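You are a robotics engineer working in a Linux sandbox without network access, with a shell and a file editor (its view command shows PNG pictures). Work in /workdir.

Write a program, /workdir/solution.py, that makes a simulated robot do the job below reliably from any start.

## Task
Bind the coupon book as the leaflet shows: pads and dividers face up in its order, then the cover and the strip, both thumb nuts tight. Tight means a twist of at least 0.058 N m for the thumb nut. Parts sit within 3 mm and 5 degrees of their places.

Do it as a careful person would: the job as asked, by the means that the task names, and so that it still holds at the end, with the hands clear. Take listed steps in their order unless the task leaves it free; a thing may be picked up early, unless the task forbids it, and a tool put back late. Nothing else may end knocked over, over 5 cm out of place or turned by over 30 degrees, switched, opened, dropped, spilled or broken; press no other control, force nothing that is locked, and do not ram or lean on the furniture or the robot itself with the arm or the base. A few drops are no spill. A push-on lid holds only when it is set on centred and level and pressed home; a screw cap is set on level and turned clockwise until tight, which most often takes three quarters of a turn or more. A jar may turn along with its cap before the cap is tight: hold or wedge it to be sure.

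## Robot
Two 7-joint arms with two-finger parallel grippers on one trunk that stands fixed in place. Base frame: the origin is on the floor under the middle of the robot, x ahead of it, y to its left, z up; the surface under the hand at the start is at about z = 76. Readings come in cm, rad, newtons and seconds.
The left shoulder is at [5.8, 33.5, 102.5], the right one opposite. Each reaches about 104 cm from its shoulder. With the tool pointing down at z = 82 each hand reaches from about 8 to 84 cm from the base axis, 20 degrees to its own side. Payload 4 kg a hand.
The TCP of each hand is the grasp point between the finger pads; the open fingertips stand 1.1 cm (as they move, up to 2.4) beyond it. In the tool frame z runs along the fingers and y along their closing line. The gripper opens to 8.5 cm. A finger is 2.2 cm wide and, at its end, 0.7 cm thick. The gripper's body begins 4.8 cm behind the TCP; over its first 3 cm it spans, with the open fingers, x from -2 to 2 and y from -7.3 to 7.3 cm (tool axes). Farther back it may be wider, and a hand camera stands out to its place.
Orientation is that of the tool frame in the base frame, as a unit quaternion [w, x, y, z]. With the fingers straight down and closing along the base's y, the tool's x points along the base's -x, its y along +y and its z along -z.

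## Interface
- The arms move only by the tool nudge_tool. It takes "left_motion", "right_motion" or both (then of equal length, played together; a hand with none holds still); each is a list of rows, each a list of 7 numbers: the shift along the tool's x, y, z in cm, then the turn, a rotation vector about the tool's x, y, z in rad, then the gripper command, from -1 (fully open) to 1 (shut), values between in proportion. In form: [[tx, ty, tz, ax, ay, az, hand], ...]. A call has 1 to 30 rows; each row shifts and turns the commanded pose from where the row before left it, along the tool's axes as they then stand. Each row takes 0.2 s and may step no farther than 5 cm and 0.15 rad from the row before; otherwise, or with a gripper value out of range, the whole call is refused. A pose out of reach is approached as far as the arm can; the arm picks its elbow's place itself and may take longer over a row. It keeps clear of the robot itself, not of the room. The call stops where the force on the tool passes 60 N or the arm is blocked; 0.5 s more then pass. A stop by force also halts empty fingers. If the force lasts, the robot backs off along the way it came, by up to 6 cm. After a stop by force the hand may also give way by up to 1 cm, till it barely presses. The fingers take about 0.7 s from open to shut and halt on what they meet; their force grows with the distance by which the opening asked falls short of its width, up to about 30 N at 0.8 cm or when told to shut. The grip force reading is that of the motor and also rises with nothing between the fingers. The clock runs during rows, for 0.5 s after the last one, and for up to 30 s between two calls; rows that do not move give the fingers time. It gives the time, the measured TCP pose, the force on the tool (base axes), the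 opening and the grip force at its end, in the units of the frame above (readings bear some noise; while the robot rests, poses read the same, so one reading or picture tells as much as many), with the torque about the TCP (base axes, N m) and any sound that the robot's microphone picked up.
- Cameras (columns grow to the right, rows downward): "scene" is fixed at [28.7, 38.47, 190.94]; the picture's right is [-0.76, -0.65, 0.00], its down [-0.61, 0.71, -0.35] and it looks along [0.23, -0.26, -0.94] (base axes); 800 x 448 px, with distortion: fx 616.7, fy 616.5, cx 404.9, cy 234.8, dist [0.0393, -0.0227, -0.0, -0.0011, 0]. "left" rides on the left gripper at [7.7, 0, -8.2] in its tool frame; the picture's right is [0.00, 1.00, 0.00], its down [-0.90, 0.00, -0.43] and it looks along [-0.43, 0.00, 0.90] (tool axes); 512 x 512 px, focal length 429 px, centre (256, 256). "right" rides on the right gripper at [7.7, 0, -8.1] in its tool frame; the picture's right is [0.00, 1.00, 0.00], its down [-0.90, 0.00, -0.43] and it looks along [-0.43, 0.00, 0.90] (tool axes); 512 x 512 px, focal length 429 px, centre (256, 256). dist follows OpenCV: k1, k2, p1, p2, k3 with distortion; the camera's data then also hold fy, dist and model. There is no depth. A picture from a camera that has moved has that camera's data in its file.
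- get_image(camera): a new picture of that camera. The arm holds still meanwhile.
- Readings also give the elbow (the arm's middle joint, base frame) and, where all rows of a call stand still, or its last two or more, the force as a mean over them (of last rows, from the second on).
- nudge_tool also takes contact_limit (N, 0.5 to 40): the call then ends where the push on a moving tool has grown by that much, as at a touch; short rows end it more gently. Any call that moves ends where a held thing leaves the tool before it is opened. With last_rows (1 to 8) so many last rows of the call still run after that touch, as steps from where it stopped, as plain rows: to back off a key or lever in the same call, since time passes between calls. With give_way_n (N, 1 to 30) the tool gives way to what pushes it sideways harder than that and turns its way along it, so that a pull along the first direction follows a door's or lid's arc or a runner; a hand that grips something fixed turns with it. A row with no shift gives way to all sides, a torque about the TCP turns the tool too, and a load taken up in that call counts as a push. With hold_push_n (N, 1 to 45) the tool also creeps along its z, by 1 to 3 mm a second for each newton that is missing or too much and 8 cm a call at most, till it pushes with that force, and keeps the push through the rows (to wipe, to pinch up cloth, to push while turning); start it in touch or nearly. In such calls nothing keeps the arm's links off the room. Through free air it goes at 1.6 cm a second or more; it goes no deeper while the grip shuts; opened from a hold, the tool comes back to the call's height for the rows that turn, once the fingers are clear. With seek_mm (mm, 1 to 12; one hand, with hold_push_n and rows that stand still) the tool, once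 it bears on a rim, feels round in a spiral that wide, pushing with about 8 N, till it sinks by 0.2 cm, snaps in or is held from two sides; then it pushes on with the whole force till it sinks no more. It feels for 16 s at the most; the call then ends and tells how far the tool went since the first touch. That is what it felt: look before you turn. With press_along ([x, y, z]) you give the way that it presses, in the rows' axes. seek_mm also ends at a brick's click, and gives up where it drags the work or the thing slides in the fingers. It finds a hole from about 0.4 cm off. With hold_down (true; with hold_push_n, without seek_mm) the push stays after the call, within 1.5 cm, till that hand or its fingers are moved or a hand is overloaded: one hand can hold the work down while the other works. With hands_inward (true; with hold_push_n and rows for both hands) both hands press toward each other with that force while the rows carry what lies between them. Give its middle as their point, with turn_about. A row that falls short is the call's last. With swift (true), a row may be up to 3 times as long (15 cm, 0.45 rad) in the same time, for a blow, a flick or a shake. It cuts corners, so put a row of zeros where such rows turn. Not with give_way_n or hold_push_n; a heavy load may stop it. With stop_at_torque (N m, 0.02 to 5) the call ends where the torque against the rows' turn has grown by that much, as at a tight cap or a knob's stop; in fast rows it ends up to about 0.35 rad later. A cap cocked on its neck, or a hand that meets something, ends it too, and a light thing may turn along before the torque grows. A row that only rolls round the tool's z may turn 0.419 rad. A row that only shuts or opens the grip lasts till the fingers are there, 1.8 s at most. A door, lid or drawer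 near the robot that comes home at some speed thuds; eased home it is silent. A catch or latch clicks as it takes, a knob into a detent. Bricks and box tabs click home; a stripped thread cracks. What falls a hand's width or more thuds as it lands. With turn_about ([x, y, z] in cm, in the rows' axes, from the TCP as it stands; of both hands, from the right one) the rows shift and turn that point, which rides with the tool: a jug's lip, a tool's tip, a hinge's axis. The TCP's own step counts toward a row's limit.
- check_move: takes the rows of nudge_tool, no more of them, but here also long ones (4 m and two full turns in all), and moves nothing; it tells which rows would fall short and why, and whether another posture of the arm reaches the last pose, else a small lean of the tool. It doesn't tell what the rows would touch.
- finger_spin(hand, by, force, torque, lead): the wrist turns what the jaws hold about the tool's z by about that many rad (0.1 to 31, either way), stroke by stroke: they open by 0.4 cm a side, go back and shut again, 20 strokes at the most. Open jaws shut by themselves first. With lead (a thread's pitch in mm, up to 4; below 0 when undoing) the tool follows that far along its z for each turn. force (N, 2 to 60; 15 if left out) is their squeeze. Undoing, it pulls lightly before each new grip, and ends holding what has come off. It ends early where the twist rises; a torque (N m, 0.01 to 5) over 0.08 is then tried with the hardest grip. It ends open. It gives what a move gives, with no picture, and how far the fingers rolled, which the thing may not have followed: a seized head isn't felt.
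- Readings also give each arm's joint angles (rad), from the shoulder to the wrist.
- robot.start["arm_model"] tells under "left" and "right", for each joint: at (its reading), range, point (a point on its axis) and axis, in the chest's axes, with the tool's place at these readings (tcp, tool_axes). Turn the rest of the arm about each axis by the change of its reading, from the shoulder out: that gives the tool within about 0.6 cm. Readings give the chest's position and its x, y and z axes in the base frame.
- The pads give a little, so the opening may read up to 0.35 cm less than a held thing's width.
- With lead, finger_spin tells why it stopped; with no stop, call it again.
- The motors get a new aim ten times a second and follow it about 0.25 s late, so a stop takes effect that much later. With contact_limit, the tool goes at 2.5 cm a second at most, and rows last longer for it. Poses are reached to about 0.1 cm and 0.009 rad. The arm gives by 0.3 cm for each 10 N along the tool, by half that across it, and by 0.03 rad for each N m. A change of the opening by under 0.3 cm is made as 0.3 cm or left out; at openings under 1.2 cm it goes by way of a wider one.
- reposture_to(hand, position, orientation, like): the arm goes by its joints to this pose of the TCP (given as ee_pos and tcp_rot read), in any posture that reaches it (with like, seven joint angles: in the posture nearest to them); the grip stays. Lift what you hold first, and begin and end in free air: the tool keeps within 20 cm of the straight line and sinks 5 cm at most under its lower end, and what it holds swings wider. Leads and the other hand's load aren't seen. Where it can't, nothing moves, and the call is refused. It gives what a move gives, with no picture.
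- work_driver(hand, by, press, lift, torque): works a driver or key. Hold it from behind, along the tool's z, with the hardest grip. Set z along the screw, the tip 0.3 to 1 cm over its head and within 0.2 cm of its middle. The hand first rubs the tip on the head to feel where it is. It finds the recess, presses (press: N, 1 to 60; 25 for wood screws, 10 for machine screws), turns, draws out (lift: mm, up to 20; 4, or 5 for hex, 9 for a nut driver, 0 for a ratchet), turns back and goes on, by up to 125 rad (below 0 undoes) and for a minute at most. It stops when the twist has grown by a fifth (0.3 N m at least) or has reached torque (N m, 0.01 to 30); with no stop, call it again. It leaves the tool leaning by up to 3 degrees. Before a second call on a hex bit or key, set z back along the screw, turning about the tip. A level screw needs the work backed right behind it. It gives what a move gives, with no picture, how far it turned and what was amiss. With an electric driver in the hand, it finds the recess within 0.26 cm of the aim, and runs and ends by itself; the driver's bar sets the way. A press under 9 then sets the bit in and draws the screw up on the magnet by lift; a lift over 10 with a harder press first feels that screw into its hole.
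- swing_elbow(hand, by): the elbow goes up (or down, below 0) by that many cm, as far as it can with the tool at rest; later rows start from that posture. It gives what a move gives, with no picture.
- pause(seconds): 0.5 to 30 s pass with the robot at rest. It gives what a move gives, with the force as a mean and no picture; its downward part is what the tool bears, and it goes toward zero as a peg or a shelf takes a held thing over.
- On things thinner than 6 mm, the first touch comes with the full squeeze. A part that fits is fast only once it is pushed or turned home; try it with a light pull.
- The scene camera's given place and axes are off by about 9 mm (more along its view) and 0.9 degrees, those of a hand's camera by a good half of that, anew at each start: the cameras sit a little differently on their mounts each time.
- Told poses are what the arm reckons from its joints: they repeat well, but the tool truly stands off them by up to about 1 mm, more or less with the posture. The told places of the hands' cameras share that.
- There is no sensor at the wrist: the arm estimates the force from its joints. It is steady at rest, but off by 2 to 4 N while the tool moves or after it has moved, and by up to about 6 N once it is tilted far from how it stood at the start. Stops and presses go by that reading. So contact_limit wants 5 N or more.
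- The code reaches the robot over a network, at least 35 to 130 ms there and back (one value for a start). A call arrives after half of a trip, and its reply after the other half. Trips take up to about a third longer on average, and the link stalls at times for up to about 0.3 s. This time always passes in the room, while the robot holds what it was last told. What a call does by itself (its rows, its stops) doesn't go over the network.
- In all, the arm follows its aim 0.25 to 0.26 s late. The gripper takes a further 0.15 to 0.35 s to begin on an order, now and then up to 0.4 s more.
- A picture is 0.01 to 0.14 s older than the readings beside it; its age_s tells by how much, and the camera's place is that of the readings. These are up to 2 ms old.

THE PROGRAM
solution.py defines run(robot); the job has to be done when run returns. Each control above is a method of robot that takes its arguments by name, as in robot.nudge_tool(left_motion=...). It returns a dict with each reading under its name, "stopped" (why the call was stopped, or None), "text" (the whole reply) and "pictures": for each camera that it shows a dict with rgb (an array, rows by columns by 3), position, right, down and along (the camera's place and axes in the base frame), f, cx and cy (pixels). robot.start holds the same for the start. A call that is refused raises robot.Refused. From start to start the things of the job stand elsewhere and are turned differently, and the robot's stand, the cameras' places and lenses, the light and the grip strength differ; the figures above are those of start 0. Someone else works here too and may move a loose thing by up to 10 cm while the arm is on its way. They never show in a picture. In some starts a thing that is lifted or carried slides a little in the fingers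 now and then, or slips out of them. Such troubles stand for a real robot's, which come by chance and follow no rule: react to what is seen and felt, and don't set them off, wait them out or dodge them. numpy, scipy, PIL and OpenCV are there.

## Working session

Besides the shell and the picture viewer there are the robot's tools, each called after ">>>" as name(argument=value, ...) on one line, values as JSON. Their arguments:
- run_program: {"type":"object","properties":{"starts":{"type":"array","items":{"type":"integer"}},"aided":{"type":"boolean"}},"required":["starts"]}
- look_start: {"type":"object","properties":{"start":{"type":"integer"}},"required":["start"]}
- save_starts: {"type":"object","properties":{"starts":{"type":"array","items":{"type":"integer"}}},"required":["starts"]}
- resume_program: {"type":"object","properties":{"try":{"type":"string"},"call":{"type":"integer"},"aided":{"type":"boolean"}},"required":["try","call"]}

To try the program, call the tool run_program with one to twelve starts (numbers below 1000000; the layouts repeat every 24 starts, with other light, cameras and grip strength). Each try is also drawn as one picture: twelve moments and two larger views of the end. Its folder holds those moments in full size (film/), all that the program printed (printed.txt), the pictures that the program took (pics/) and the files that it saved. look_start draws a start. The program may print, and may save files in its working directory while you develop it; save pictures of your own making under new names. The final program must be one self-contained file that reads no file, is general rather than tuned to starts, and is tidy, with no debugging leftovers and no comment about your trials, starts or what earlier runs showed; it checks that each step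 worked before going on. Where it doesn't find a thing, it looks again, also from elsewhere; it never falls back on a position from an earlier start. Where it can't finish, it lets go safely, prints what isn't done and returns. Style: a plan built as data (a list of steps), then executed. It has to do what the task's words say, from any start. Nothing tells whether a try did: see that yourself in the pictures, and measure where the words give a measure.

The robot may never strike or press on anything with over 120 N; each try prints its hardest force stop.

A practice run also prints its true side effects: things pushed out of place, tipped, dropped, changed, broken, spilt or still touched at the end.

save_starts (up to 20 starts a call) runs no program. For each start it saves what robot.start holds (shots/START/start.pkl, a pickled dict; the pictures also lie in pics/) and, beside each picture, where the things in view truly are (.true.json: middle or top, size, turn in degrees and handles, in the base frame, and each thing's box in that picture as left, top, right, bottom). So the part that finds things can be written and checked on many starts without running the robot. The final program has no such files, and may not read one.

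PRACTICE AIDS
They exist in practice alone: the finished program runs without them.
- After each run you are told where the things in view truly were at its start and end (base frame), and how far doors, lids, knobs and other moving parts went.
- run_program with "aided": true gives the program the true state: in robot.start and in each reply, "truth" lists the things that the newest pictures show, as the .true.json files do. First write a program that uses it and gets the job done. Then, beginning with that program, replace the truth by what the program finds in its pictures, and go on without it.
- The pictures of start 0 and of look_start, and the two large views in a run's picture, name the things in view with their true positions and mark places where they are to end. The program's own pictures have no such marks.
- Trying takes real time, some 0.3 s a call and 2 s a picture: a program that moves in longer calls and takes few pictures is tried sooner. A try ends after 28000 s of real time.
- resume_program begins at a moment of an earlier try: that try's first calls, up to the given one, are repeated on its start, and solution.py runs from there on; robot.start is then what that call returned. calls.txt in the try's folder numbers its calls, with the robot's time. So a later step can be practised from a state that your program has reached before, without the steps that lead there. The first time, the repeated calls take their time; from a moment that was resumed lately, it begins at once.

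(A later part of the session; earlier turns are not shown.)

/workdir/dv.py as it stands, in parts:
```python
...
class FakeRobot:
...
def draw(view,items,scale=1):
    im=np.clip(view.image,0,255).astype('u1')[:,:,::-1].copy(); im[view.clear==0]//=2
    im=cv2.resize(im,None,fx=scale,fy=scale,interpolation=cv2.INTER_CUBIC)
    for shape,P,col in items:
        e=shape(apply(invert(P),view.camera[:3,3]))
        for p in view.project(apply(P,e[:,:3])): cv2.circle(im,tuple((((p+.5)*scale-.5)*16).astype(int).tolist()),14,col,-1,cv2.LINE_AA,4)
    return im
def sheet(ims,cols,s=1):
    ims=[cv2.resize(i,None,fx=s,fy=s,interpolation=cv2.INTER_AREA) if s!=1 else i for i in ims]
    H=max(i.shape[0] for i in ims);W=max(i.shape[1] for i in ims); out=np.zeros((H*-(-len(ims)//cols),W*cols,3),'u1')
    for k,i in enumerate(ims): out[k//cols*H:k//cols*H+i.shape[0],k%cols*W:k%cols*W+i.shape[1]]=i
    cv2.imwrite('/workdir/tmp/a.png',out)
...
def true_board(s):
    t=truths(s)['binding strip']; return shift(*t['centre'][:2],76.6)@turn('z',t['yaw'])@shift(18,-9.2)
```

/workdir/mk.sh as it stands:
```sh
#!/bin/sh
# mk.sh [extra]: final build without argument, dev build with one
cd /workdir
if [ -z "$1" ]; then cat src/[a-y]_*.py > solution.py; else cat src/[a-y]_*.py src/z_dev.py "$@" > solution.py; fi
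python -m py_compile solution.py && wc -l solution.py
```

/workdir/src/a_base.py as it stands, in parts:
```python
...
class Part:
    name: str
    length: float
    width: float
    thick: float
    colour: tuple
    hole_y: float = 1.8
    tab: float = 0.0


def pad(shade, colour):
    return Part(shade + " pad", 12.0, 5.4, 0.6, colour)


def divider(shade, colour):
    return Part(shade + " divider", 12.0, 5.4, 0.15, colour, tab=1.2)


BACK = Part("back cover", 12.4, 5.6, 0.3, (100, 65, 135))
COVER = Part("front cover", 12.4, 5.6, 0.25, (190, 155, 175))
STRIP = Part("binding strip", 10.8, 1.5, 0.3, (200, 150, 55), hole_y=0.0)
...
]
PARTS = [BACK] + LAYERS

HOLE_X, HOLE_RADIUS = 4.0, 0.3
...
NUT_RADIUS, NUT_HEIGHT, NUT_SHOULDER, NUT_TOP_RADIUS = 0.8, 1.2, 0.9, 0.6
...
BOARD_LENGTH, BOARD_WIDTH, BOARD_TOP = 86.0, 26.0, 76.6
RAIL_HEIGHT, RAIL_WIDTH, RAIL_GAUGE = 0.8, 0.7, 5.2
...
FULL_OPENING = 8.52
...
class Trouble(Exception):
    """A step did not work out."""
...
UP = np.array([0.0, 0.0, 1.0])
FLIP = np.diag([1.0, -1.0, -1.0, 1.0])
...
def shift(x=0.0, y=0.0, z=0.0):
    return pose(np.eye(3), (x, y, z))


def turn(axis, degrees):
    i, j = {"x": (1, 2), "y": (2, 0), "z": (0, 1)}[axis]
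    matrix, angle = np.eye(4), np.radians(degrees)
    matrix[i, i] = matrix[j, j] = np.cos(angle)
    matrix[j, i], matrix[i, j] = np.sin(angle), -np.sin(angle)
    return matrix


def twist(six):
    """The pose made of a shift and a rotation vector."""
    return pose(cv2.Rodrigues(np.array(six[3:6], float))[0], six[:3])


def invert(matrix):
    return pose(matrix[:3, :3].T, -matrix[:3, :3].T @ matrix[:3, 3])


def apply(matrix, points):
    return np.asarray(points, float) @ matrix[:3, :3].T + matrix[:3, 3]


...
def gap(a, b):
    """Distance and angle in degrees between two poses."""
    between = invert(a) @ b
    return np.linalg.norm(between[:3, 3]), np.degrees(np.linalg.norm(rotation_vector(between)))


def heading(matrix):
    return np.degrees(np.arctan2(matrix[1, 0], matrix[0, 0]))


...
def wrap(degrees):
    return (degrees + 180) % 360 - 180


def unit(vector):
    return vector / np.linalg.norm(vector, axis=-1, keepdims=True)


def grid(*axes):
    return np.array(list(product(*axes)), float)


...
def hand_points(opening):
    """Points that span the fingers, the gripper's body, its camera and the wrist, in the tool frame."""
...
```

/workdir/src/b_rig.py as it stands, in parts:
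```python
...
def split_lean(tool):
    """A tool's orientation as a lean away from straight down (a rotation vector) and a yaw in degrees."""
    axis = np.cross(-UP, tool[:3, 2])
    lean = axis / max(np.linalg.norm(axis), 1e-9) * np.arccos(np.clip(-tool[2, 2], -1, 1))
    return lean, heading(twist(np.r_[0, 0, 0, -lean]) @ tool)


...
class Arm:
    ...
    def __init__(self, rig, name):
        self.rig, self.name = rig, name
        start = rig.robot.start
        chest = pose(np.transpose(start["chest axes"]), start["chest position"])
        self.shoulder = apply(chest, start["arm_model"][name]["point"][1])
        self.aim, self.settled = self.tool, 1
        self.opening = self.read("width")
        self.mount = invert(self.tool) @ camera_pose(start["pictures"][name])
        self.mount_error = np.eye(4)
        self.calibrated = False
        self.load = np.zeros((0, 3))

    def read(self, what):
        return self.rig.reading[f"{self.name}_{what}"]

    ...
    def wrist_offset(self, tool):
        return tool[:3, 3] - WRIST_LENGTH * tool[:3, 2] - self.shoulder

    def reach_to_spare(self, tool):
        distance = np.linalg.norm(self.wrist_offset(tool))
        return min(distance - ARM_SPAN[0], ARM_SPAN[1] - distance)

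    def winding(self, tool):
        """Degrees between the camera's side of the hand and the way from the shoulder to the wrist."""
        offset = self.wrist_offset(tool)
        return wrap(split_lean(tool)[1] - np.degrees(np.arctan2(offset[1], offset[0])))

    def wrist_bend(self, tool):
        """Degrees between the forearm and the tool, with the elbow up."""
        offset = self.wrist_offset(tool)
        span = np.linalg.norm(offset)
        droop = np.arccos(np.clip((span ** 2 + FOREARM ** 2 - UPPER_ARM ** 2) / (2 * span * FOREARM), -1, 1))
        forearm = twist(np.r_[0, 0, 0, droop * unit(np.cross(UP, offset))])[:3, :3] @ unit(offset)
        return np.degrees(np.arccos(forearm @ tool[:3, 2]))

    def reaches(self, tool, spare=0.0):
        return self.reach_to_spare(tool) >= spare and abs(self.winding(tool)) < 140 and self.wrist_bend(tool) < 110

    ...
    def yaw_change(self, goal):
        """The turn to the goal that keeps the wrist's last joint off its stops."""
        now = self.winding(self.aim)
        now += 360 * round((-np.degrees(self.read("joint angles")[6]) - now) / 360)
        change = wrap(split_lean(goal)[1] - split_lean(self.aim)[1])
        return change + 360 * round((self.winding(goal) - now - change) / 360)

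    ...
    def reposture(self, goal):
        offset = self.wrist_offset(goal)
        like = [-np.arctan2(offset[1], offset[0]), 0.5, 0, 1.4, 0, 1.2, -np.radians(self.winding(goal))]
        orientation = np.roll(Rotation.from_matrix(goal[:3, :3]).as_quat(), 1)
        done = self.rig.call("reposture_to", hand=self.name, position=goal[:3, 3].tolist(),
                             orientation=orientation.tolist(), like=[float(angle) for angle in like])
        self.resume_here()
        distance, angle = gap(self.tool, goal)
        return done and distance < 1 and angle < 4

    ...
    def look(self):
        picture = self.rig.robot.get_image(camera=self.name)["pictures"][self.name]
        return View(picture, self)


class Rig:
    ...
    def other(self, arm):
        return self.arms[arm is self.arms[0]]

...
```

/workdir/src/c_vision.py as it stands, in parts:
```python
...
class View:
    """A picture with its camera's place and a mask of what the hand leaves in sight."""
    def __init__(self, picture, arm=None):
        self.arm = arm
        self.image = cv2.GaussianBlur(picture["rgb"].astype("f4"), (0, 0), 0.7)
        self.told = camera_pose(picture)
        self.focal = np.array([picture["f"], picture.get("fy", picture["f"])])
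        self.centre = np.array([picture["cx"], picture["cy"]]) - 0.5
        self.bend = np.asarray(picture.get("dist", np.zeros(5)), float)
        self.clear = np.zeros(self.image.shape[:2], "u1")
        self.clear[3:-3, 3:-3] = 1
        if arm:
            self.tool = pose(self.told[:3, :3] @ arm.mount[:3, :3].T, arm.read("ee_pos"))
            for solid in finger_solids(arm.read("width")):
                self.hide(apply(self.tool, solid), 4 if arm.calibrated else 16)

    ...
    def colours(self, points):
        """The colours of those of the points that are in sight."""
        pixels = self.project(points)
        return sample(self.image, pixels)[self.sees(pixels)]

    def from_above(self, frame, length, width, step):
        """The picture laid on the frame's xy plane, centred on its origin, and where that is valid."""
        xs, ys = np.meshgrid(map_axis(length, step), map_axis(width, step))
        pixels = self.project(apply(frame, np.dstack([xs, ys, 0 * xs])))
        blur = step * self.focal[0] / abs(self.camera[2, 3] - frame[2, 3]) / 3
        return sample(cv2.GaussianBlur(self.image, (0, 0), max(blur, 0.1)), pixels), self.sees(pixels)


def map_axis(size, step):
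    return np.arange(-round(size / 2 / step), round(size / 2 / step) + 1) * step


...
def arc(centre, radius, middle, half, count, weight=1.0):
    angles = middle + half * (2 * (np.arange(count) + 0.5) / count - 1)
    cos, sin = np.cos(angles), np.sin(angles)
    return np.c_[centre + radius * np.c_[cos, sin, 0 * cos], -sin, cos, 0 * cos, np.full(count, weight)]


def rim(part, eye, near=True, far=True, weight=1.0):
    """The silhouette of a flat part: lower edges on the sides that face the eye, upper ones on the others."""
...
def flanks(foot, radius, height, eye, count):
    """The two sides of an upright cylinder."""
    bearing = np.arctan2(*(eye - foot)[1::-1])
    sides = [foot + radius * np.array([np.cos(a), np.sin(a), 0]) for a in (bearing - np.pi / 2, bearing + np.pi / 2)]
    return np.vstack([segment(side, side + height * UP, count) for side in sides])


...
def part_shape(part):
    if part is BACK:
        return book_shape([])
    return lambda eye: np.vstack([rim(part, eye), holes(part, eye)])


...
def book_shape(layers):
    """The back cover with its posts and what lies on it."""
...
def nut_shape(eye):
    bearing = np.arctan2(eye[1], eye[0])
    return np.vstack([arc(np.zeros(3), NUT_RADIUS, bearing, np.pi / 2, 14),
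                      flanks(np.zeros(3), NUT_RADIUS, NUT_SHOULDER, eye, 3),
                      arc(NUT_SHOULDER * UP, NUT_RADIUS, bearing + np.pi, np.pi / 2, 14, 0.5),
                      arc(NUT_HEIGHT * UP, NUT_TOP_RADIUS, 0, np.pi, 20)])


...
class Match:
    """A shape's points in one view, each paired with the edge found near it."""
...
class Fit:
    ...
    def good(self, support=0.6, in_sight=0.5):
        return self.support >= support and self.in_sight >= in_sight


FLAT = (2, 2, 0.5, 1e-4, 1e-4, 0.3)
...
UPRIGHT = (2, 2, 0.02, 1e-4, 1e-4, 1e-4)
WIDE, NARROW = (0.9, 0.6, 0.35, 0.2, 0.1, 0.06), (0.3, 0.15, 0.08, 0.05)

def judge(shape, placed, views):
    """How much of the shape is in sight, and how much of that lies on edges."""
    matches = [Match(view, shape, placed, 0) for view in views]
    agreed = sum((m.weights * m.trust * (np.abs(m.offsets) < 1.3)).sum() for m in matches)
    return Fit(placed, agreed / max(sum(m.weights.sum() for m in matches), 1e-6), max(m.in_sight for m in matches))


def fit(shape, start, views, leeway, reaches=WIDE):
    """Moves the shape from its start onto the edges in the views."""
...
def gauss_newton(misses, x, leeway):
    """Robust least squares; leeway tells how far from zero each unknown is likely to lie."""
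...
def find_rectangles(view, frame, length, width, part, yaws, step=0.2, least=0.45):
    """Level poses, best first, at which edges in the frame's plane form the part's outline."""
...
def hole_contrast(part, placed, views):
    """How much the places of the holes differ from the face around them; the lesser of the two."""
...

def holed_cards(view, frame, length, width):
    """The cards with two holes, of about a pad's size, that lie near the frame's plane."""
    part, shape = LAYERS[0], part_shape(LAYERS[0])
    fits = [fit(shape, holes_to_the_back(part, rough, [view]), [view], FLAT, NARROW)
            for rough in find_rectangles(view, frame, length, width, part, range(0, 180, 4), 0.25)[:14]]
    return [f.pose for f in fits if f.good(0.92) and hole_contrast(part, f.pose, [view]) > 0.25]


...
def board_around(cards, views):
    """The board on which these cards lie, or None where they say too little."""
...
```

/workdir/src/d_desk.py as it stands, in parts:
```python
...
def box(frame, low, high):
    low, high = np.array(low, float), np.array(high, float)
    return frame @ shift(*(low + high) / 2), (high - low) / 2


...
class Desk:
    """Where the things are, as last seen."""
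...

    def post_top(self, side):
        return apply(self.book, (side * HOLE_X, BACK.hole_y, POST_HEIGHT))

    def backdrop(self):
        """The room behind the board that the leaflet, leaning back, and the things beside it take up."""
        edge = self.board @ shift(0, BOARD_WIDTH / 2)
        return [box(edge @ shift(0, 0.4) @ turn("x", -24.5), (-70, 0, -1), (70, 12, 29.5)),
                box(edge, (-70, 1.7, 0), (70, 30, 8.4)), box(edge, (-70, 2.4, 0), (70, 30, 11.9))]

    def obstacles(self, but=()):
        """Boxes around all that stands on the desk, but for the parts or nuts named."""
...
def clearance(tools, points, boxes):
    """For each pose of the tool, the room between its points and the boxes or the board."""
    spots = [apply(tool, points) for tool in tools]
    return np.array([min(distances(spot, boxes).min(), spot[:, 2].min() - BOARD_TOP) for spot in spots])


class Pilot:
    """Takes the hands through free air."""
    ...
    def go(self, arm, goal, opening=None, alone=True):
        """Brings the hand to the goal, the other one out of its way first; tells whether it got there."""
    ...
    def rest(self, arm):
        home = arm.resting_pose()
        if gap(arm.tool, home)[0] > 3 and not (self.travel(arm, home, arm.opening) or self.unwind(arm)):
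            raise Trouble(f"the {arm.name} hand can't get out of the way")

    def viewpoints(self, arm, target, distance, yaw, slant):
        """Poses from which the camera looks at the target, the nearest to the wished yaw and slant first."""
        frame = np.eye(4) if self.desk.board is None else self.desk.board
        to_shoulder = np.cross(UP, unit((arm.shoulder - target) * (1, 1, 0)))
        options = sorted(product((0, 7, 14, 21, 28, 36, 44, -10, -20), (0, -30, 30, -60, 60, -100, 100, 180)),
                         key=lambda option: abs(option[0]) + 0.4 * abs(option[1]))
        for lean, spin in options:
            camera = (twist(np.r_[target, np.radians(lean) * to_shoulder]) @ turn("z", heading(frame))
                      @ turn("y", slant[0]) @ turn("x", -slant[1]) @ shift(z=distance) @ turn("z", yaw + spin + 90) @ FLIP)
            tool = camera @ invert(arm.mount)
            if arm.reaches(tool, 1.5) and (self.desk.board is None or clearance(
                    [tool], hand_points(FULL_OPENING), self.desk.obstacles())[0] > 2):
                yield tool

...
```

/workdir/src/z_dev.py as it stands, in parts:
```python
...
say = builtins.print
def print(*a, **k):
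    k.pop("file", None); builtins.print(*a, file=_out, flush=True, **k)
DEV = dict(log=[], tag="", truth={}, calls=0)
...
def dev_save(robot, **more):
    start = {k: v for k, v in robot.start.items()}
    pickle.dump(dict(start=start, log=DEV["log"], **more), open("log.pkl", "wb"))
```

```bash
cd /workdir; python - <<'E'
s=open('src/b_rig.py').read()
s=s.replace('''        self.aim, self.settled = self.tool, 1
        self.opening''','''        self.sense = np.sign(start["arm_model"][name]["axis"][0][2])
        self.aim, self.settled = self.tool, 1
        self.opening''')
s=s.replace('''        now += 360 * round((-np.degrees(self.read("joint angles")[6]) - now) / 360)''','''        now += 360 * round((self.sense * np.degrees(self.read("joint angles")[6]) - now) / 360)''')
s=s.replace('''        offset = self.wrist_offset(goal)
        like = [-np.arctan2(offset[1], offset[0]), 0.5, 0, 1.4, 0, 1.2, -np.radians(self.winding(goal))]''','''        swivel, roll = self.sense * np.radians([bearing(self.wrist_offset(goal)), self.winding(goal)])
        like = [swivel, 0.5, 0, 1.4, 0, 1.2, roll]''')
s=s.replace('''        offset = self.wrist_offset(tool)
        return wrap(split_lean(tool)[1] - np.degrees(np.arctan2(offset[1], offset[0])))''','''        return wrap(split_lean(tool)[1] - bearing(self.wrist_offset(tool)))''')
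s=s.replace('''        return self.reach_to_spare(tool) >= spare and abs(self.winding(tool)) < 140 and self.wrist_bend(tool) < 110''','''        return self.reach_to_spare(tool) >= spare and abs(self.winding(tool)) < 135 and 35 < self.wrist_bend(tool) < 110''')
open('src/b_rig.py','w').write(s)
s=open('src/a_base.py').read()
s=s.replace('''def heading(matrix):
    return np.degrees(np.arctan2(matrix[1, 0], matrix[0, 0]))''','''def bearing(vector):
    return np.degrees(np.arctan2(vector[1], vector[0]))


def heading(matrix):
    return bearing(matrix[:, 0])''')
open('src/a_base.py','w').write(s)
s=open('src/c_vision.py').read()
s=s.replace('''    bearing = np.arctan2(*(eye - foot)[1::-1])
    sides = [foot + radius * np.array([np.cos(a), np.sin(a), 0]) for a in (bearing - np.pi / 2, bearing + np.pi / 2)]''','''    sides = [foot + side * radius * unit(np.cross(UP, eye - foot)) for side in (-1, 1)]''')
s=s.replace('    bearing = np.arctan2(eye[1], eye[0])\n','    front = np.arctan2(eye[1], eye[0])\n').replace('NUT_RADIUS, bearing, np','NUT_RADIUS, front, np').replace('bearing + np.pi, np','front + np.pi, np')
open('src/c_vision.py','w').write(s)
s=open('src/d_desk.py').read()
a=s.index('    def viewpoints(')
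s=s[:a]+'''    def viewpoints(self, arm, target, distance, yaw, tilt):
        """Poses from which the camera looks at the target, the nearest to the wished yaw and tilt first."""
        to_shoulder = unit(np.cross(UP, arm.shoulder - target))
        options = sorted(product((0, 7, 14, 21, 28, 36, 44, -8, -16, -24), (0, -25, 25, -50, 50, -90, 90, 180)),
                         key=lambda option: abs(option[0]) + 0.5 * abs(option[1]))
        for lean, spin in options:
            tool = twist(np.r_[target, np.radians(lean) * to_shoulder]) @ turn("z", yaw + spin) @ FLIP @ turn("y", tilt)
            tool = tool @ shift(*-apply(arm.mount, (0, 0, distance)))
            if arm.reaches(tool, 1.5) and (self.desk.board is None or clearance(
                    [tool], hand_points(FULL_OPENING), self.desk.obstacles())[0] > 2):
                yield tool

    def look_at(self, arm, target, distance, yaw, tilt=0, alone=True):
        """A view of the target from the side yaw; a tilt of 25 degrees brings the camera straight above it."""
        for tool, _ in zip(self.viewpoints(arm, np.asarray(target, float), distance, yaw, tilt), range(3)):
            if self.go(arm, tool, FULL_OPENING, alone):
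                return arm.look()
        raise Trouble(f"the {arm.name} hand can't get a view of the place")
'''
open('src/d_desk.py','w').write(s)
E
cat >> dv.py <<'E'
def load(run):
    d=pickle.load(open(f'/workdir/runs/{run}/log.pkl','rb')); rig=Rig(FakeRobot(d['start'])); out=[]
    for l in d['log']:
        rig.reading=l['reading']; arm=rig.arms[l['hand']=='right']; p=dict(l['picture']); p['rgb']=cv2.imdecode(p['rgb'],1)
        arm.mount_error=l['error']; arm.calibrated=not np.allclose(l['error'],np.eye(4))
        v=View(p,arm); v.tag=l['tag']; v.truth=l['truth']; v.reading=l['reading']; out.append(v)
    return d,rig,out
def tpose(truth,name):
    for t in truth:
        if all(w in t['name'] for w in name.split()):
            part=[p for p in PARTS if p.name==name][0]
            return shift(*t['centre'][:2],t['foot_top_z'][0])@turn('z',t['yaw'])@shift(-part.tab/2)
E
python - <<'E'
exec(open('/workdir/dv.py').read())
ims=[]
for r in ('018_start1','018_start6','018_start10','018_start18'):
    d,rig,vs=load(r); ims+=[draw(v,[]) for v in vs[:4]]
sheet(ims,4,.75); print(vs[0].truth[0])
E
```

```text
{'name': 'blue coupon pad', 'centre': [45.0, 18.0, 77.7], 'size': [12.0, 5.4, 0.6], 'yaw': -90.0, 'tilt': 0, 'foot_top_z': [77.4, 78.0]}
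```

View /workdir/tmp/a.png

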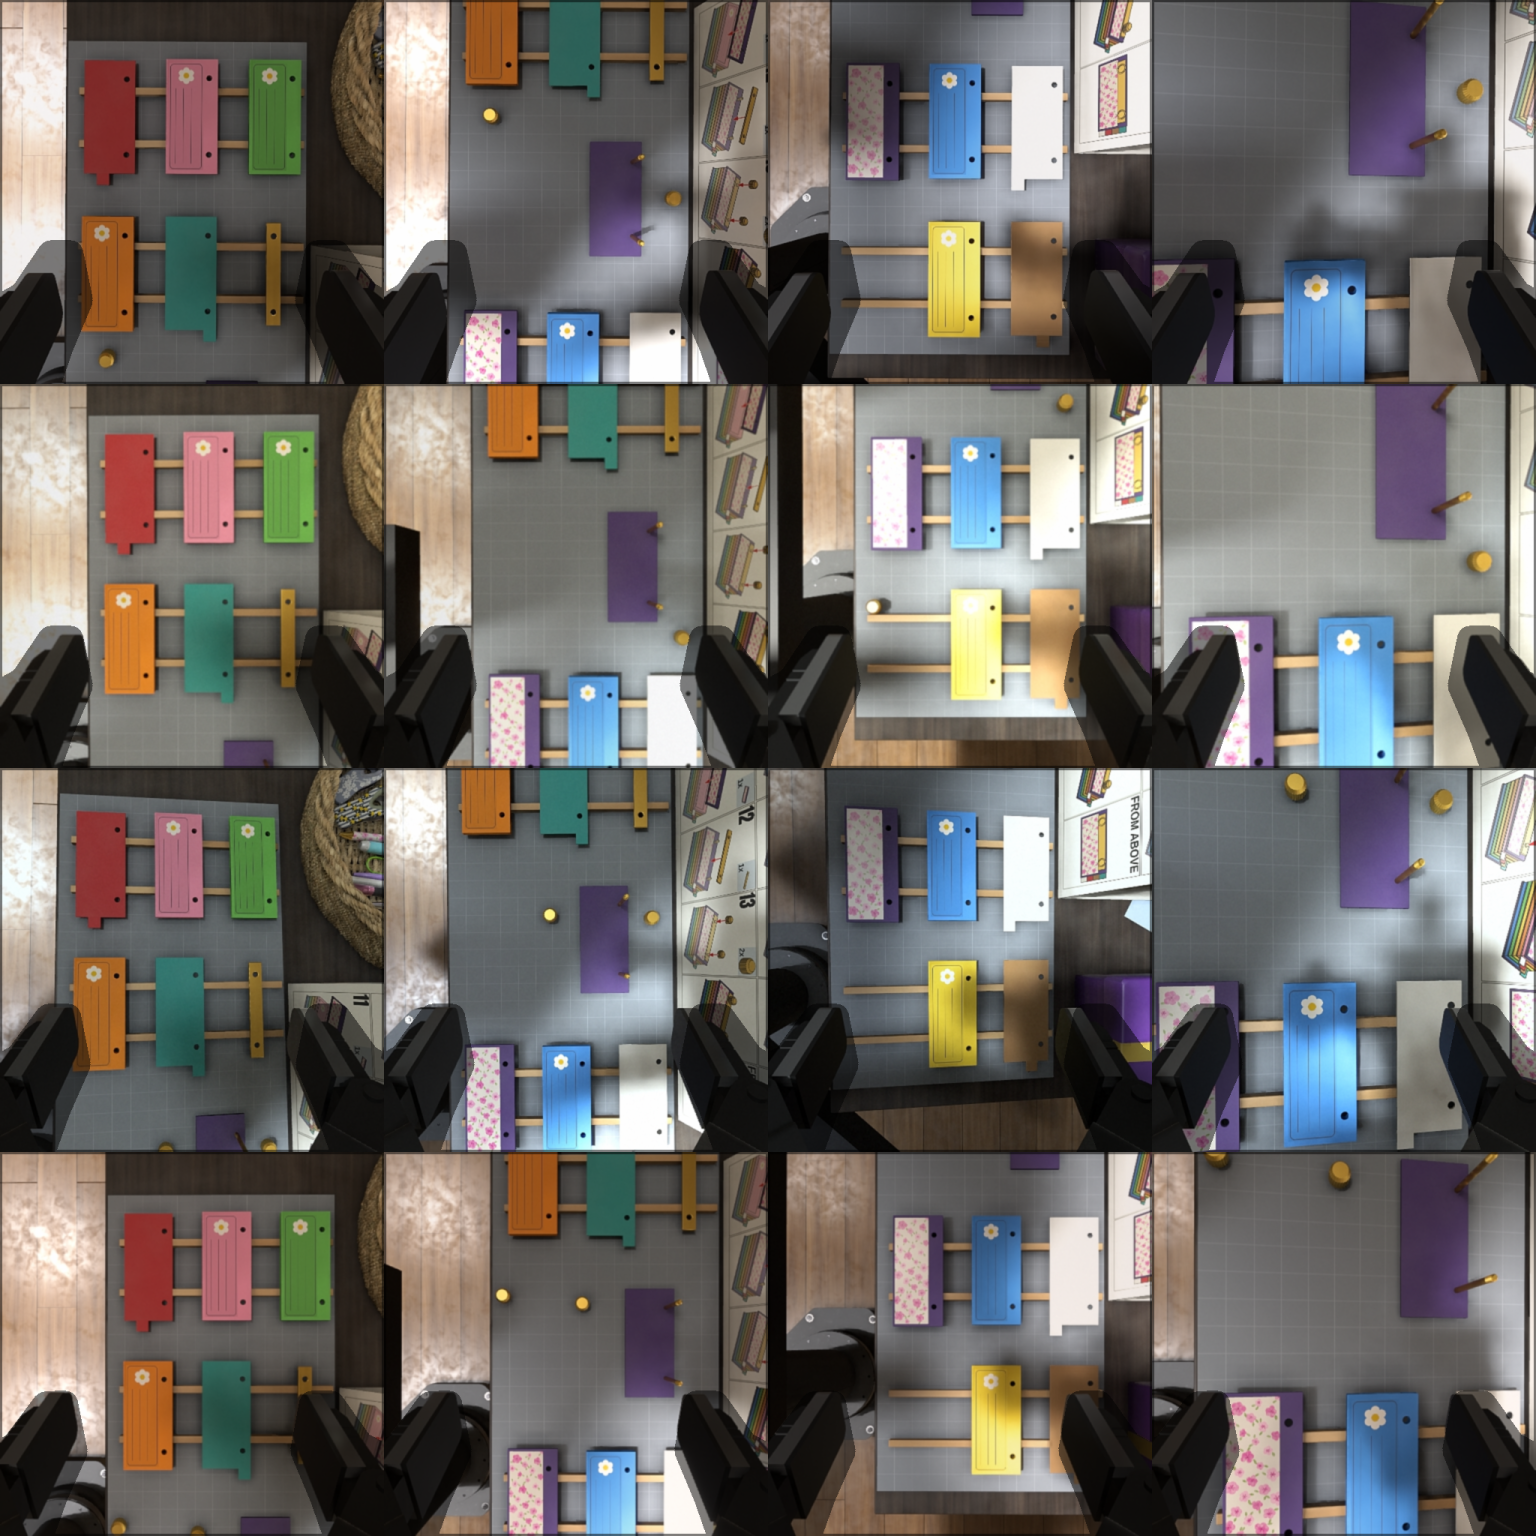

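```bash
cd /workdir; cat > tmp/t_col.py <<'E'
exec(open('/workdir/dv.py').read())
import os
F={p.name:[] for p in PARTS}
def patches(part):
    if part is STRIP: g=grid(np.linspace(-3,3,9),(-.3,.3),(part.thick,)); return [g,g,g]
    return [grid(np.linspace(-2.5,5,10),np.linspace(-2,.7,5),(part.thick,)),grid(np.linspace(-3,3,9),(1.7,2.2),(part.thick,)),arc(np.array([-4.35,-.62,part.thick]),.55,0,np.pi,12)[:,:3]]
for r in sorted(os.listdir('runs')):
    if r[:3] not in('017','018'): continue
    d,rig,vs=load(r); s=int(r.split('start')[1]); B=true_board(s); T=sum([v.truth for v in vs],[])
    for v in vs:
        mat=np.median(v.colours(apply(B,grid(np.arange(-42,42,1.),np.arange(-12,12,1.),(0,)))),0)
        c=v.colours(apply(B,grid(np.arange(-42,42,1.),np.arange(-12,12,1.),(0,)))); ch=c/c.sum(1,keepdims=True); grey=np.abs(ch-1/3).max(1)<.07; mat=np.median(c[grey],0)
        for p in PARTS:
            P=tpose(T,p.name)
            if P is None or judge(part_shape(p),P,[v]).in_sight<.85: continue
            f=fit(part_shape(p),P,[v],FLAT,WIDE if p is not STRIP else WIDE[1:])
            if f.support<.8: continue
            x=[np.median(v.colours(apply(f.pose,g)),0)/mat for g in patches(p)]
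            F[p.name].append(np.r_[np.concatenate([k/k.max() for k in x]),x[0].max()])
for n,f in F.items():
    f=np.array(f); print(n[:7].ljust(8),len(f),np.median(f,0),'\n          min',f.min(0),'\n          max',f.max(0))
pickle.dump(F,open('tmp/col.pkl','wb'))
E
python tmp/t_col.py
```

```text
back co  57 [0.83 0.64 1.   0.82 0.62 1.   0.86 0.64 1.   0.82] 
          min [0.79 0.6  1.   0.75 0.58 1.   0.81 0.56 1.   0.55] 
          max [0.9  0.68 1.   0.88 0.65 1.   0.97 0.71 1.   1.18]
blue pa  70 [0.41 0.71 1.   0.42 0.72 1.   1.   0.96 0.9  1.66] 
          min [0.34 0.64 1.   0.33 0.63 1.   0.9  0.9  0.83 0.88] 
          max [0.51 0.79 1.   0.64 0.9  1.   1.   1.   1.   3.33]
teal di  18 [0.46 1.   0.91 0.45 1.   0.92 0.46 1.   0.92 1.15] 
          min [0.43 1.   0.9  0.44 1.   0.89 0.44 1.   0.86 0.95] 
          max [0.48 1.   0.93 0.47 1.   0.93 0.48 1.   0.93 1.37]
green p  12 [0.63 1.   0.46 0.63 1.   0.46 1.   0.95 0.85 1.45] 
          min [0.62 1.   0.4  0.62 1.   0.36 1.   0.93 0.53 0.94] 
          max [0.64 1.   0.47 0.68 1.   0.49 1.   0.97 0.89 1.66]
brown d  17 [1.   0.78 0.53 1.   0.78 0.53 1.   0.78 0.53 1.55] 
          min [1.   0.73 0.47 1.   0.71 0.44 1.   0.7  0.43 1.19] 
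          max [1.   0.95 0.73 1.   0.94 0.73 1.   0.94 0.73 2.11]
yellow   31 [1.   0.94 0.42 1.   0.95 0.47 1.   0.96 0.89 1.75] 
          min [0.95 0.79 0.21 0.95 0.8  0.2  0.93 0.91 0.7  1.32] 
          max [1.   1.   0.83 1.   1.   0.91 1.   1.   1.   2.8 ]
red div  13 [1.   0.35 0.34 1.   0.34 0.33 1.   0.35 0.34 1.55] 
          min [1.   0.32 0.31 1.   0.32 0.3  1.   0.33 0.32 1.38] 
          max [1.   0.37 0.37 1.   0.37 0.36 1.   0.38 0.37 1.67]
orange   14 [1.   0.56 0.19 1.   0.55 0.17 1.   0.9  0.78 1.74] 
          min [1.   0.52 0.14 1.   0.5  0.1  1.   0.84 0.69 1.26] 
          max [1.   0.61 0.22 1.   0.61 0.2  1.   0.96 0.88 2.08]
white d  49 [1.   0.97 0.93 1.   0.98 0.94 1.   0.97 0.92 2.07] 
          min [0.92 0.91 0.87 0.92 0.91 0.87 0.91 0.93 0.86 1.29] 
          max [1.   1.   1.   1.   1.   1.   1.   1.   1.   3.86]
pink pa  16 [1.   0.6  0.67 1.   0.59 0.66 1.   0.93 0.85 1.93] 
          min [1.   0.57 0.61 1.   0.56 0.58 1.   0.91 0.79 1.5 ] 
          max [1.   0.64 0.72 1.   0.64 0.71 1.   0.96 0.89 2.08]
front c  20 [1.   0.88 0.83 0.83 0.64 1.   1.   0.91 0.83 1.55] 
          min [1.   0.84 0.79 0.8  0.62 1.   1.   0.87 0.79 1.1 ] 
          max [1.   0.98 0.99 0.85 0.66 1.   1.   0.98 0.99 1.85]
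binding  13 [1.   0.74 0.28 1.   0.74 0.28 1.   0.74 0.28 1.62] 
          min [1.   0.72 0.22 1.   0.72 0.22 1.   0.72 0.22 1.13] 
          max [1.   0.79 0.32 1.   0.79 0.32 1.   0.79 0.32 1.96]
```

```bash
cd /workdir; python - <<'E'
s=open('src/a_base.py').read()
a=s.index('BACK = Part('); b=s.index('PARTS = ')
s=s[:a]+'''# Colours are red, green and blue against the grey board, scaled so that the greatest is 1.
PURPLE, CREAM, BRASS = (0.83, 0.64, 1.0), (1.0, 0.93, 0.86), (1.0, 0.74, 0.28)
BACK = Part("back cover", 12.4, 5.6, 0.3, PURPLE)
COVER = Part("front cover", 12.4, 5.6, 0.25, (1.0, 0.88, 0.83), spine=PURPLE)
STRIP = Part("binding strip", 10.8, 1.5, 0.3, BRASS, hole_y=0.0)
LAYERS = [
    pad("blue", (0.41, 0.71, 1.0)), divider("teal", (0.46, 1.0, 0.91)),
    pad("green", (0.63, 1.0, 0.46)), divider("brown", (1.0, 0.77, 0.52)),
    pad("yellow", (1.0, 0.9, 0.35)), divider("red", (1.0, 0.35, 0.34)),
    pad("orange", (1.0, 0.56, 0.19)), divider("white", (1.0, 0.97, 0.93)),
    pad("pink", (1.0, 0.6, 0.67)), COVER, STRIP,
]
'''+s[b:]
s=s.replace('    tab: float = 0.0\n','    tab: float = 0.0\n    spine: tuple = None\n    daisy: tuple = None\n')
s=s.replace('12.0, 5.4, 0.6, colour)','12.0, 5.4, 0.6, colour, daisy=CREAM)')
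s=s.replace('PARTS = [BACK] + LAYERS','PARTS = [BACK] + LAYERS\nCARDS = PARTS[:-1]')
open('src/a_base.py','w').write(s)

s=open('src/c_vision.py').read()
s=s.replace('''        self.clear[3:-3, 3:-3] = 1
''','''        self.clear[3:-3, 3:-3] = 1
        self.grey = np.ones(3)
''')
s=s.replace('''    def from_above(self''','''    def balance(self, board):
        """Takes the board's colour in this picture as grey."""
        colours = self.colours(apply(board, grid(map_axis(BOARD_LENGTH, 1), map_axis(BOARD_WIDTH, 1), (0,)))) + 1
        greys = colours[(colours.min(1) > 0.7 * colours.max(1)) & (colours.max(1) < 245)]
        if len(greys) > 20:
            self.grey = np.median(greys / greys.mean(1, keepdims=True), 0)

    def tint(self, points):
        """The points' colour, whatever the light, leaving out glare if it can; None if they are out of sight."""
        colours = self.colours(points) + 1
        if len(colours) < len(points) / 3:
            return None
        dull = colours[colours.max(1) < 245]
        colour = np.median(dull if len(dull) > len(colours) / 6 else colours, 0) / self.grey
        return colour / colour.max()

    def from_above(self''')
a=s.index('def holed_cards(')
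s=s[:a]+'''def discord(part, placed, views):
    """How far the colours at this pose are from the part's."""
    half, face = part.length / 2, part.thick
    patches = [(grid(np.linspace(-3, 3, 9), part.hole_y + np.array([-0.3, 0.3]), (face,)), part.spine or part.colour)]
    if part is not STRIP:
        patches += [(grid(np.linspace(-2.5, half - 1, 10), np.linspace(-2, 0.7, 5), (face,)), part.colour),
                    (arc(np.array([-4.35, -0.62, face]), 0.55, 0, np.pi, 12)[:, :3], part.daisy or part.colour)]
    tints = [(view.tint(apply(placed, points)), colour) for view in views for points, colour in patches]
    squares = [((tint - colour) ** 2).sum() for tint, colour in tints if tint is not None]
    return np.sqrt(np.mean(squares)) if squares else 1.0


def find_brass_spots(view, frame, length, width):
    """Places on the frame's plane, best first, that show a brass spot of a nut's size."""
    step = 0.15
    image, valid = view.from_above(frame @ shift(z=NUT_SHOULDER), length, width, step)
    logs = np.log(image / view.grey + 12)
    brass = (np.clip(logs[..., :2].mean(2) - logs[..., 2], 0, 0.6) * valid).astype("f4")
    spots = cv2.morphologyEx(brass, cv2.MORPH_TOPHAT, np.ones((17, 17)))
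    spots = cv2.GaussianBlur(spots, (0, 0), 0.45 / step) - cv2.GaussianBlur(spots, (0, 0), 1.0 / step)
    rows, columns = np.nonzero((spots > 0.025) & (spots == cv2.dilate(spots, np.ones((9, 9)))))
    order = np.argsort(-spots[rows, columns])
    return [frame @ shift(map_axis(length, step)[columns[k]], map_axis(width, step)[rows[k]]) for k in order]


'''+s[a:]
open('src/c_vision.py','w').write(s)

s=open('src/d_desk.py').read()
s=s.replace('''                return arm.look()
''','''                return self.look(arm)
''').replace('''    def look_at(self''','''    def look(self, arm):
        view = arm.look()
        if self.desk.board is not None:
            view.balance(self.desk.board)
        return view

    def look_at(self''')
s=s.replace('''box(edge, (-70, 1.7, 0), (70, 30, 8.4)), box(edge, (-70, 2.4, 0), (70, 30, 11.9))]''','''box(edge, (-70, 1.7, 0), (-20, 30, 8.4)), box(edge, (20, 2.4, 0), (70, 30, 11.9))]''')
s=s.replace('''    def post_top(''','''    def shape(self, part):
        return book_shape(self.stacked) if part is BACK else part_shape(part)

    def owner(self, point, margin=0.0):
        """The part that lies under this point, if any."""
        for part, placed in self.places.items():
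            x, y, _ = apply(invert(placed), point)
            if abs(x - part.tab / 2) < (part.length + part.tab) / 2 + margin and abs(y) < part.width / 2 + margin:
                return part
        return None

    def post_top(''')
open('src/d_desk.py','w').write(s)
E
cat > src/e_scout.py <<'E'


# ---------------------------------------------------------------- looking for things

class Scout:
    """Finds the board, the parts and the nuts, and keeps the desk up to date."""

    SWEEP = (-29, -13, 3, 19, 35)

    def __init__(self, rig, desk, pilot):
        self.rig, self.desk, self.pilot = rig, desk, pilot

    def find_board(self):
        pictures = self.rig.robot.start["pictures"]
        views = [View(pictures["scene"])] + [View(pictures[arm.name], arm) for arm in self.rig.arms]
        for look_again in (False, True):
            if look_again:
                views = [self.pilot.look_at(arm, arm.shoulder * (0, side, 0) + (45, 0, BOARD_TOP), 48, 0)
                         for arm in self.rig.arms for side in (0.3, 1.3)]
                self.pilot.rest(self.rig.arms[1])
                views.append(View(self.rig.robot.get_image(camera="scene")["pictures"]["scene"]))
            top = shift(50, 0, BOARD_TOP + RAIL_HEIGHT + 0.4)
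            self.desk.board = board_around([card for view in views for card in holed_cards(view, top, 100, 200)], views)
            if self.desk.board is not None:
                return
        raise Trouble("the board is nowhere to be seen")

    def watcher(self):
        """The arm that has the whole board nearest."""
        ends = apply(self.desk.board, [(x, 0, 0) for x in self.SWEEP])
        return min(self.rig.arms, key=lambda arm: np.linalg.norm(ends - arm.shoulder, axis=1).max())

    def sweep(self, spin=0):
        """Views from above, from one end of the board to the other."""
        board = self.desk.board
        return [self.pilot.look_at(self.watcher(), apply(board, (x, 0, 0)), 35, heading(board) + 180 + spin, 25)
                for x in self.SWEEP]

    def survey(self):
        desk = self.desk
        views = self.sweep()
        desk.board = find_board(views, desk.board, (6, 6), 0.25)[0]
        self.sort_cards(views)
        if len(desk.places) < 4:
            raise Trouble("too few of the parts are in sight")
        self.calibrate(self.watcher())
        for part, placed in desk.places.items():
            desk.places[part] = fit(desk.shape(part), placed, views, FLAT).pose
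        self.straighten_board(views)
        self.recognise(STRIP, views, flat=True)
        for part in PARTS:
            if part not in desk.places:
                self.search(part)
        self.note_rails()
        self.note_nuts(views)

    def sort_cards(self, views):
        """Finds all that has a pad's outline and tells the cards apart by their colours."""
        sample_card, groups = LAYERS[0], []
        plane = self.desk.board @ shift(z=RAIL_HEIGHT + 0.4)
        for view in views:
            for rough in find_rectangles(view, plane, BOARD_LENGTH + 8, BOARD_WIDTH + 8, sample_card, range(0, 180, 4))[:9]:
                found = fit(lambda eye: rim(sample_card, eye), rough, [view], (2, 2, 1, 1e-4, 1e-4, 0.3), NARROW)
                if found.good(0.8, 0.75):
                    near = [group for group in groups if gap(group[0][0], found.pose)[0] < 2.5]
                    (near[0].append if near else lambda sighting: groups.append([sighting]))((found.pose, view))
        options = [[[card_pose(card, placed, view) for placed, view in group] for group in groups] for card in CARDS]
        costs = np.array([[np.mean([cost for cost, _ in sightings]) for sightings in row] for row in options])
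        for row, column in zip(*linear_sum_assignment(np.minimum(costs, 0.5).reshape(len(CARDS), -1))):
            if costs[row, column] < 0.5:
                self.desk.places[CARDS[row]] = min(options[row][column], key=lambda option: option[0])[1]

    def straighten_board(self, views):
        outline = Part("board", BOARD_LENGTH, BOARD_WIDTH, 0.0, None)
        headings = [wrap(2 * (heading(placed) - heading(self.desk.board))) / 2 for placed in self.desk.places.values()]
        rough = find_board(views, self.desk.board @ turn("z", np.clip(np.median(headings), -4, 4)), (2, 2), 0.2)[0]
        self.desk.board = fit(lambda eye: rim(outline, eye), rough, views, (1, 1, 0.01, 1e-4, 1e-4, 0.01), NARROW).pose

    def note_rails(self):
        """A pair of rails runs across the board under each column of raised parts."""
        board, columns = self.desk.board, []
        for placed in self.desk.places.values():
            x, _, z = apply(invert(board), placed[:3, 3])
            if z > RAIL_HEIGHT / 2 and all(abs(x - other) > RAIL_GAUGE for other in columns):
                columns.append(x)
        self.desk.rails = [board @ shift(x + side * RAIL_GAUGE / 2) for x in columns for side in (-1, 1)]

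    def spot(self, part, view, radius):
        """The part's fit in this view, if it lies level within radius of its last place."""
        placed, shape = self.desk.places[part], self.desk.shape(part)
        if judge(shape, placed, [view]).in_sight < 0.5:
            return None
        size = part.length + 2 * radius, part.width + 2 * radius
        starts = [placed] + find_rectangles(view, placed @ shift(z=part.thick), *size, part, (-3, 0, 3), 0.15, 0.3)[:2]
        best = max((fit(shape, start, [view], FLAT, NARROW) for start in starts), key=lambda found: found.support)
        return best if best.good(0.7) and gap(best.pose, placed)[0] < radius else None

    def calibrate(self, arm):
        """Finds how the hand's camera really sits, from views of the same parts from several sides."""
        if arm.calibrated:
            return
        desk = self.desk
        target = desk.places.get(BACK, desk.board)[:3, 3]
        ahead = bearing(target - arm.shoulder)
        views = [self.pilot.look_at(arm, target, distance, ahead + spin, tilt)
                 for distance, spin, tilt in ((27, 75, 18), (20, 90, 0), (22, 25, 0), (22, -45, 0), (18, 45, 12))]
        fits = [(part, view, self.spot(part, view, 2.5)) for view in views for part in desk.places]
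        matches = [(part, Match(view, desk.shape(part), found.pose, 0)) for part, view, found in fits if found]
        if len({id(match.view) for _, match in matches}) < 4:
            raise Trouble(f"the {arm.name} camera sees too little to be calibrated")
        parts = list(dict.fromkeys(part for part, _ in matches))

        def misses(x):
            placed = {part: desk.places[part] @ twist(six) for part, six in zip(parts, x[6:].reshape(-1, 6))}
            mount = arm.mount @ twist(x[:6])
            return np.concatenate([match.misses(placed[part], match.view.tool @ mount) for part, match in matches])

        leeway = np.r_[MOUNT_LEEWAY, np.tile((2, 2, 0.6, 1e-4, 1e-4, 0.1), len(parts))]
        x = np.zeros(len(leeway))
        for scale in (12, 3, 1):
            x = gauss_newton(lambda x: misses(x) / scale, x, leeway)
        if np.median(np.abs(misses(x))) > 1.2:
            raise Trouble(f"the {arm.name} camera's views don't agree")
        arm.mount_error, arm.calibrated = twist(x[:6]), True
        for part, six in zip(parts, x[6:].reshape(-1, 6)):
            desk.places[part] = desk.places[part] @ twist(six)

    def recognise(self, part, views, flat=False):
        """Finds the part wherever it lies in these views; tells whether it did."""
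        desk, shape, fits = self.desk, self.desk.shape(part), []
        others = [placed for other, placed in desk.places.items() if other is not part]
        for view in views:
            plane = desk.board @ shift(z=RAIL_HEIGHT + part.thick)
            for rough in find_rectangles(view, plane, BOARD_LENGTH + 8, BOARD_WIDTH + 8, part, range(0, 180, 3))[:8]:
                cost, placed = card_pose(part, rough, view)
                if cost < 0.5 and all(gap(placed, other)[0] > 1 for other in others):
                    fits.append(fit(shape, placed, views, FLAT, WIDE[1:]))
        fits = [found for found in fits if found.good(0.75, 0.7) and discord(part, found.pose, views) < 0.3]
        if fits:
            desk.places[part] = max(fits, key=lambda found: found.support - discord(part, found.pose, views)).pose
        return bool(fits)

    def search(self, part):
        """Looks for a part round its last place, then all over the board."""
        raise Trouble(f"the {part.name} is nowhere to be seen")

    def nuts_in(self, views):
        """The loose nuts that stand in these views, the surest first."""
        desk, spots, nuts = self.desk, [], []
        for view in views:
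            found = find_brass_spots(view, desk.board, BOARD_LENGTH, BOARD_WIDTH)
            spots += [(spot, view) for spot in found if desk.owner(spot[:3, 3], 0.4) is None][:6]
        fits = [fit(nut_shape, fit(nut_shape, spot, [view], UPRIGHT, NARROW).pose, views, UPRIGHT, NARROW[1:])
                for spot, view in spots]
        for found in sorted(fits, key=lambda found: -found.support):
            if found.good(0.3) and all(gap(found.pose, nut.pose)[0] > NUT_RADIUS for nut in nuts):
                nuts.append(found)
        return nuts

    def note_nuts(self, views):
        self.desk.nuts = [found.pose for found in self.nuts_in(views)[:2]]


def card_pose(part, outline, view):
    """The way round that the part fits an outline best, and how badly it does."""
    options = []
    for placed in (outline, outline @ turn("z", 180)):
        evidence = judge(part_shape(part), placed, [view]).support if part is BACK else min(hole_contrast(part, placed, [view]), 1)
        options.append((discord(part, placed, [view]) + 0.2 * (1 - evidence), placed))
    return min(options, key=lambda option: option[0])
E
sed -i 's/^WIDE, NARROW = /MOUNT_LEEWAY = (0.6, 0.6, 0.6, 0.015, 0.015, 0.015)\nWIDE, NARROW = /' src/c_vision.py
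cat > tmp/x_survey.py <<'E'
def run(robot):
    rig = Rig(robot); desk = Desk(); pilot = Pilot(rig, desk); DEV["verbose"] = True; scout = Scout(rig, desk, pilot)
    try:
        scout.find_board(); first = desk.board
        try: scout.survey()
        except Trouble as e: say("TROUBLE", e)
        scout.calibrate(rig.arms[1])
    except Exception: print(traceback.format_exc()); say("FAILED")
    dev_save(robot, board=desk.board, first=first, places={p.name: v for p, v in desk.places.items()}, nuts=desk.nuts, errors=[a.mount_error for a in rig.arms])
E
./mk.sh tmp/x_survey.py
```

```text
1131 solution.py
```

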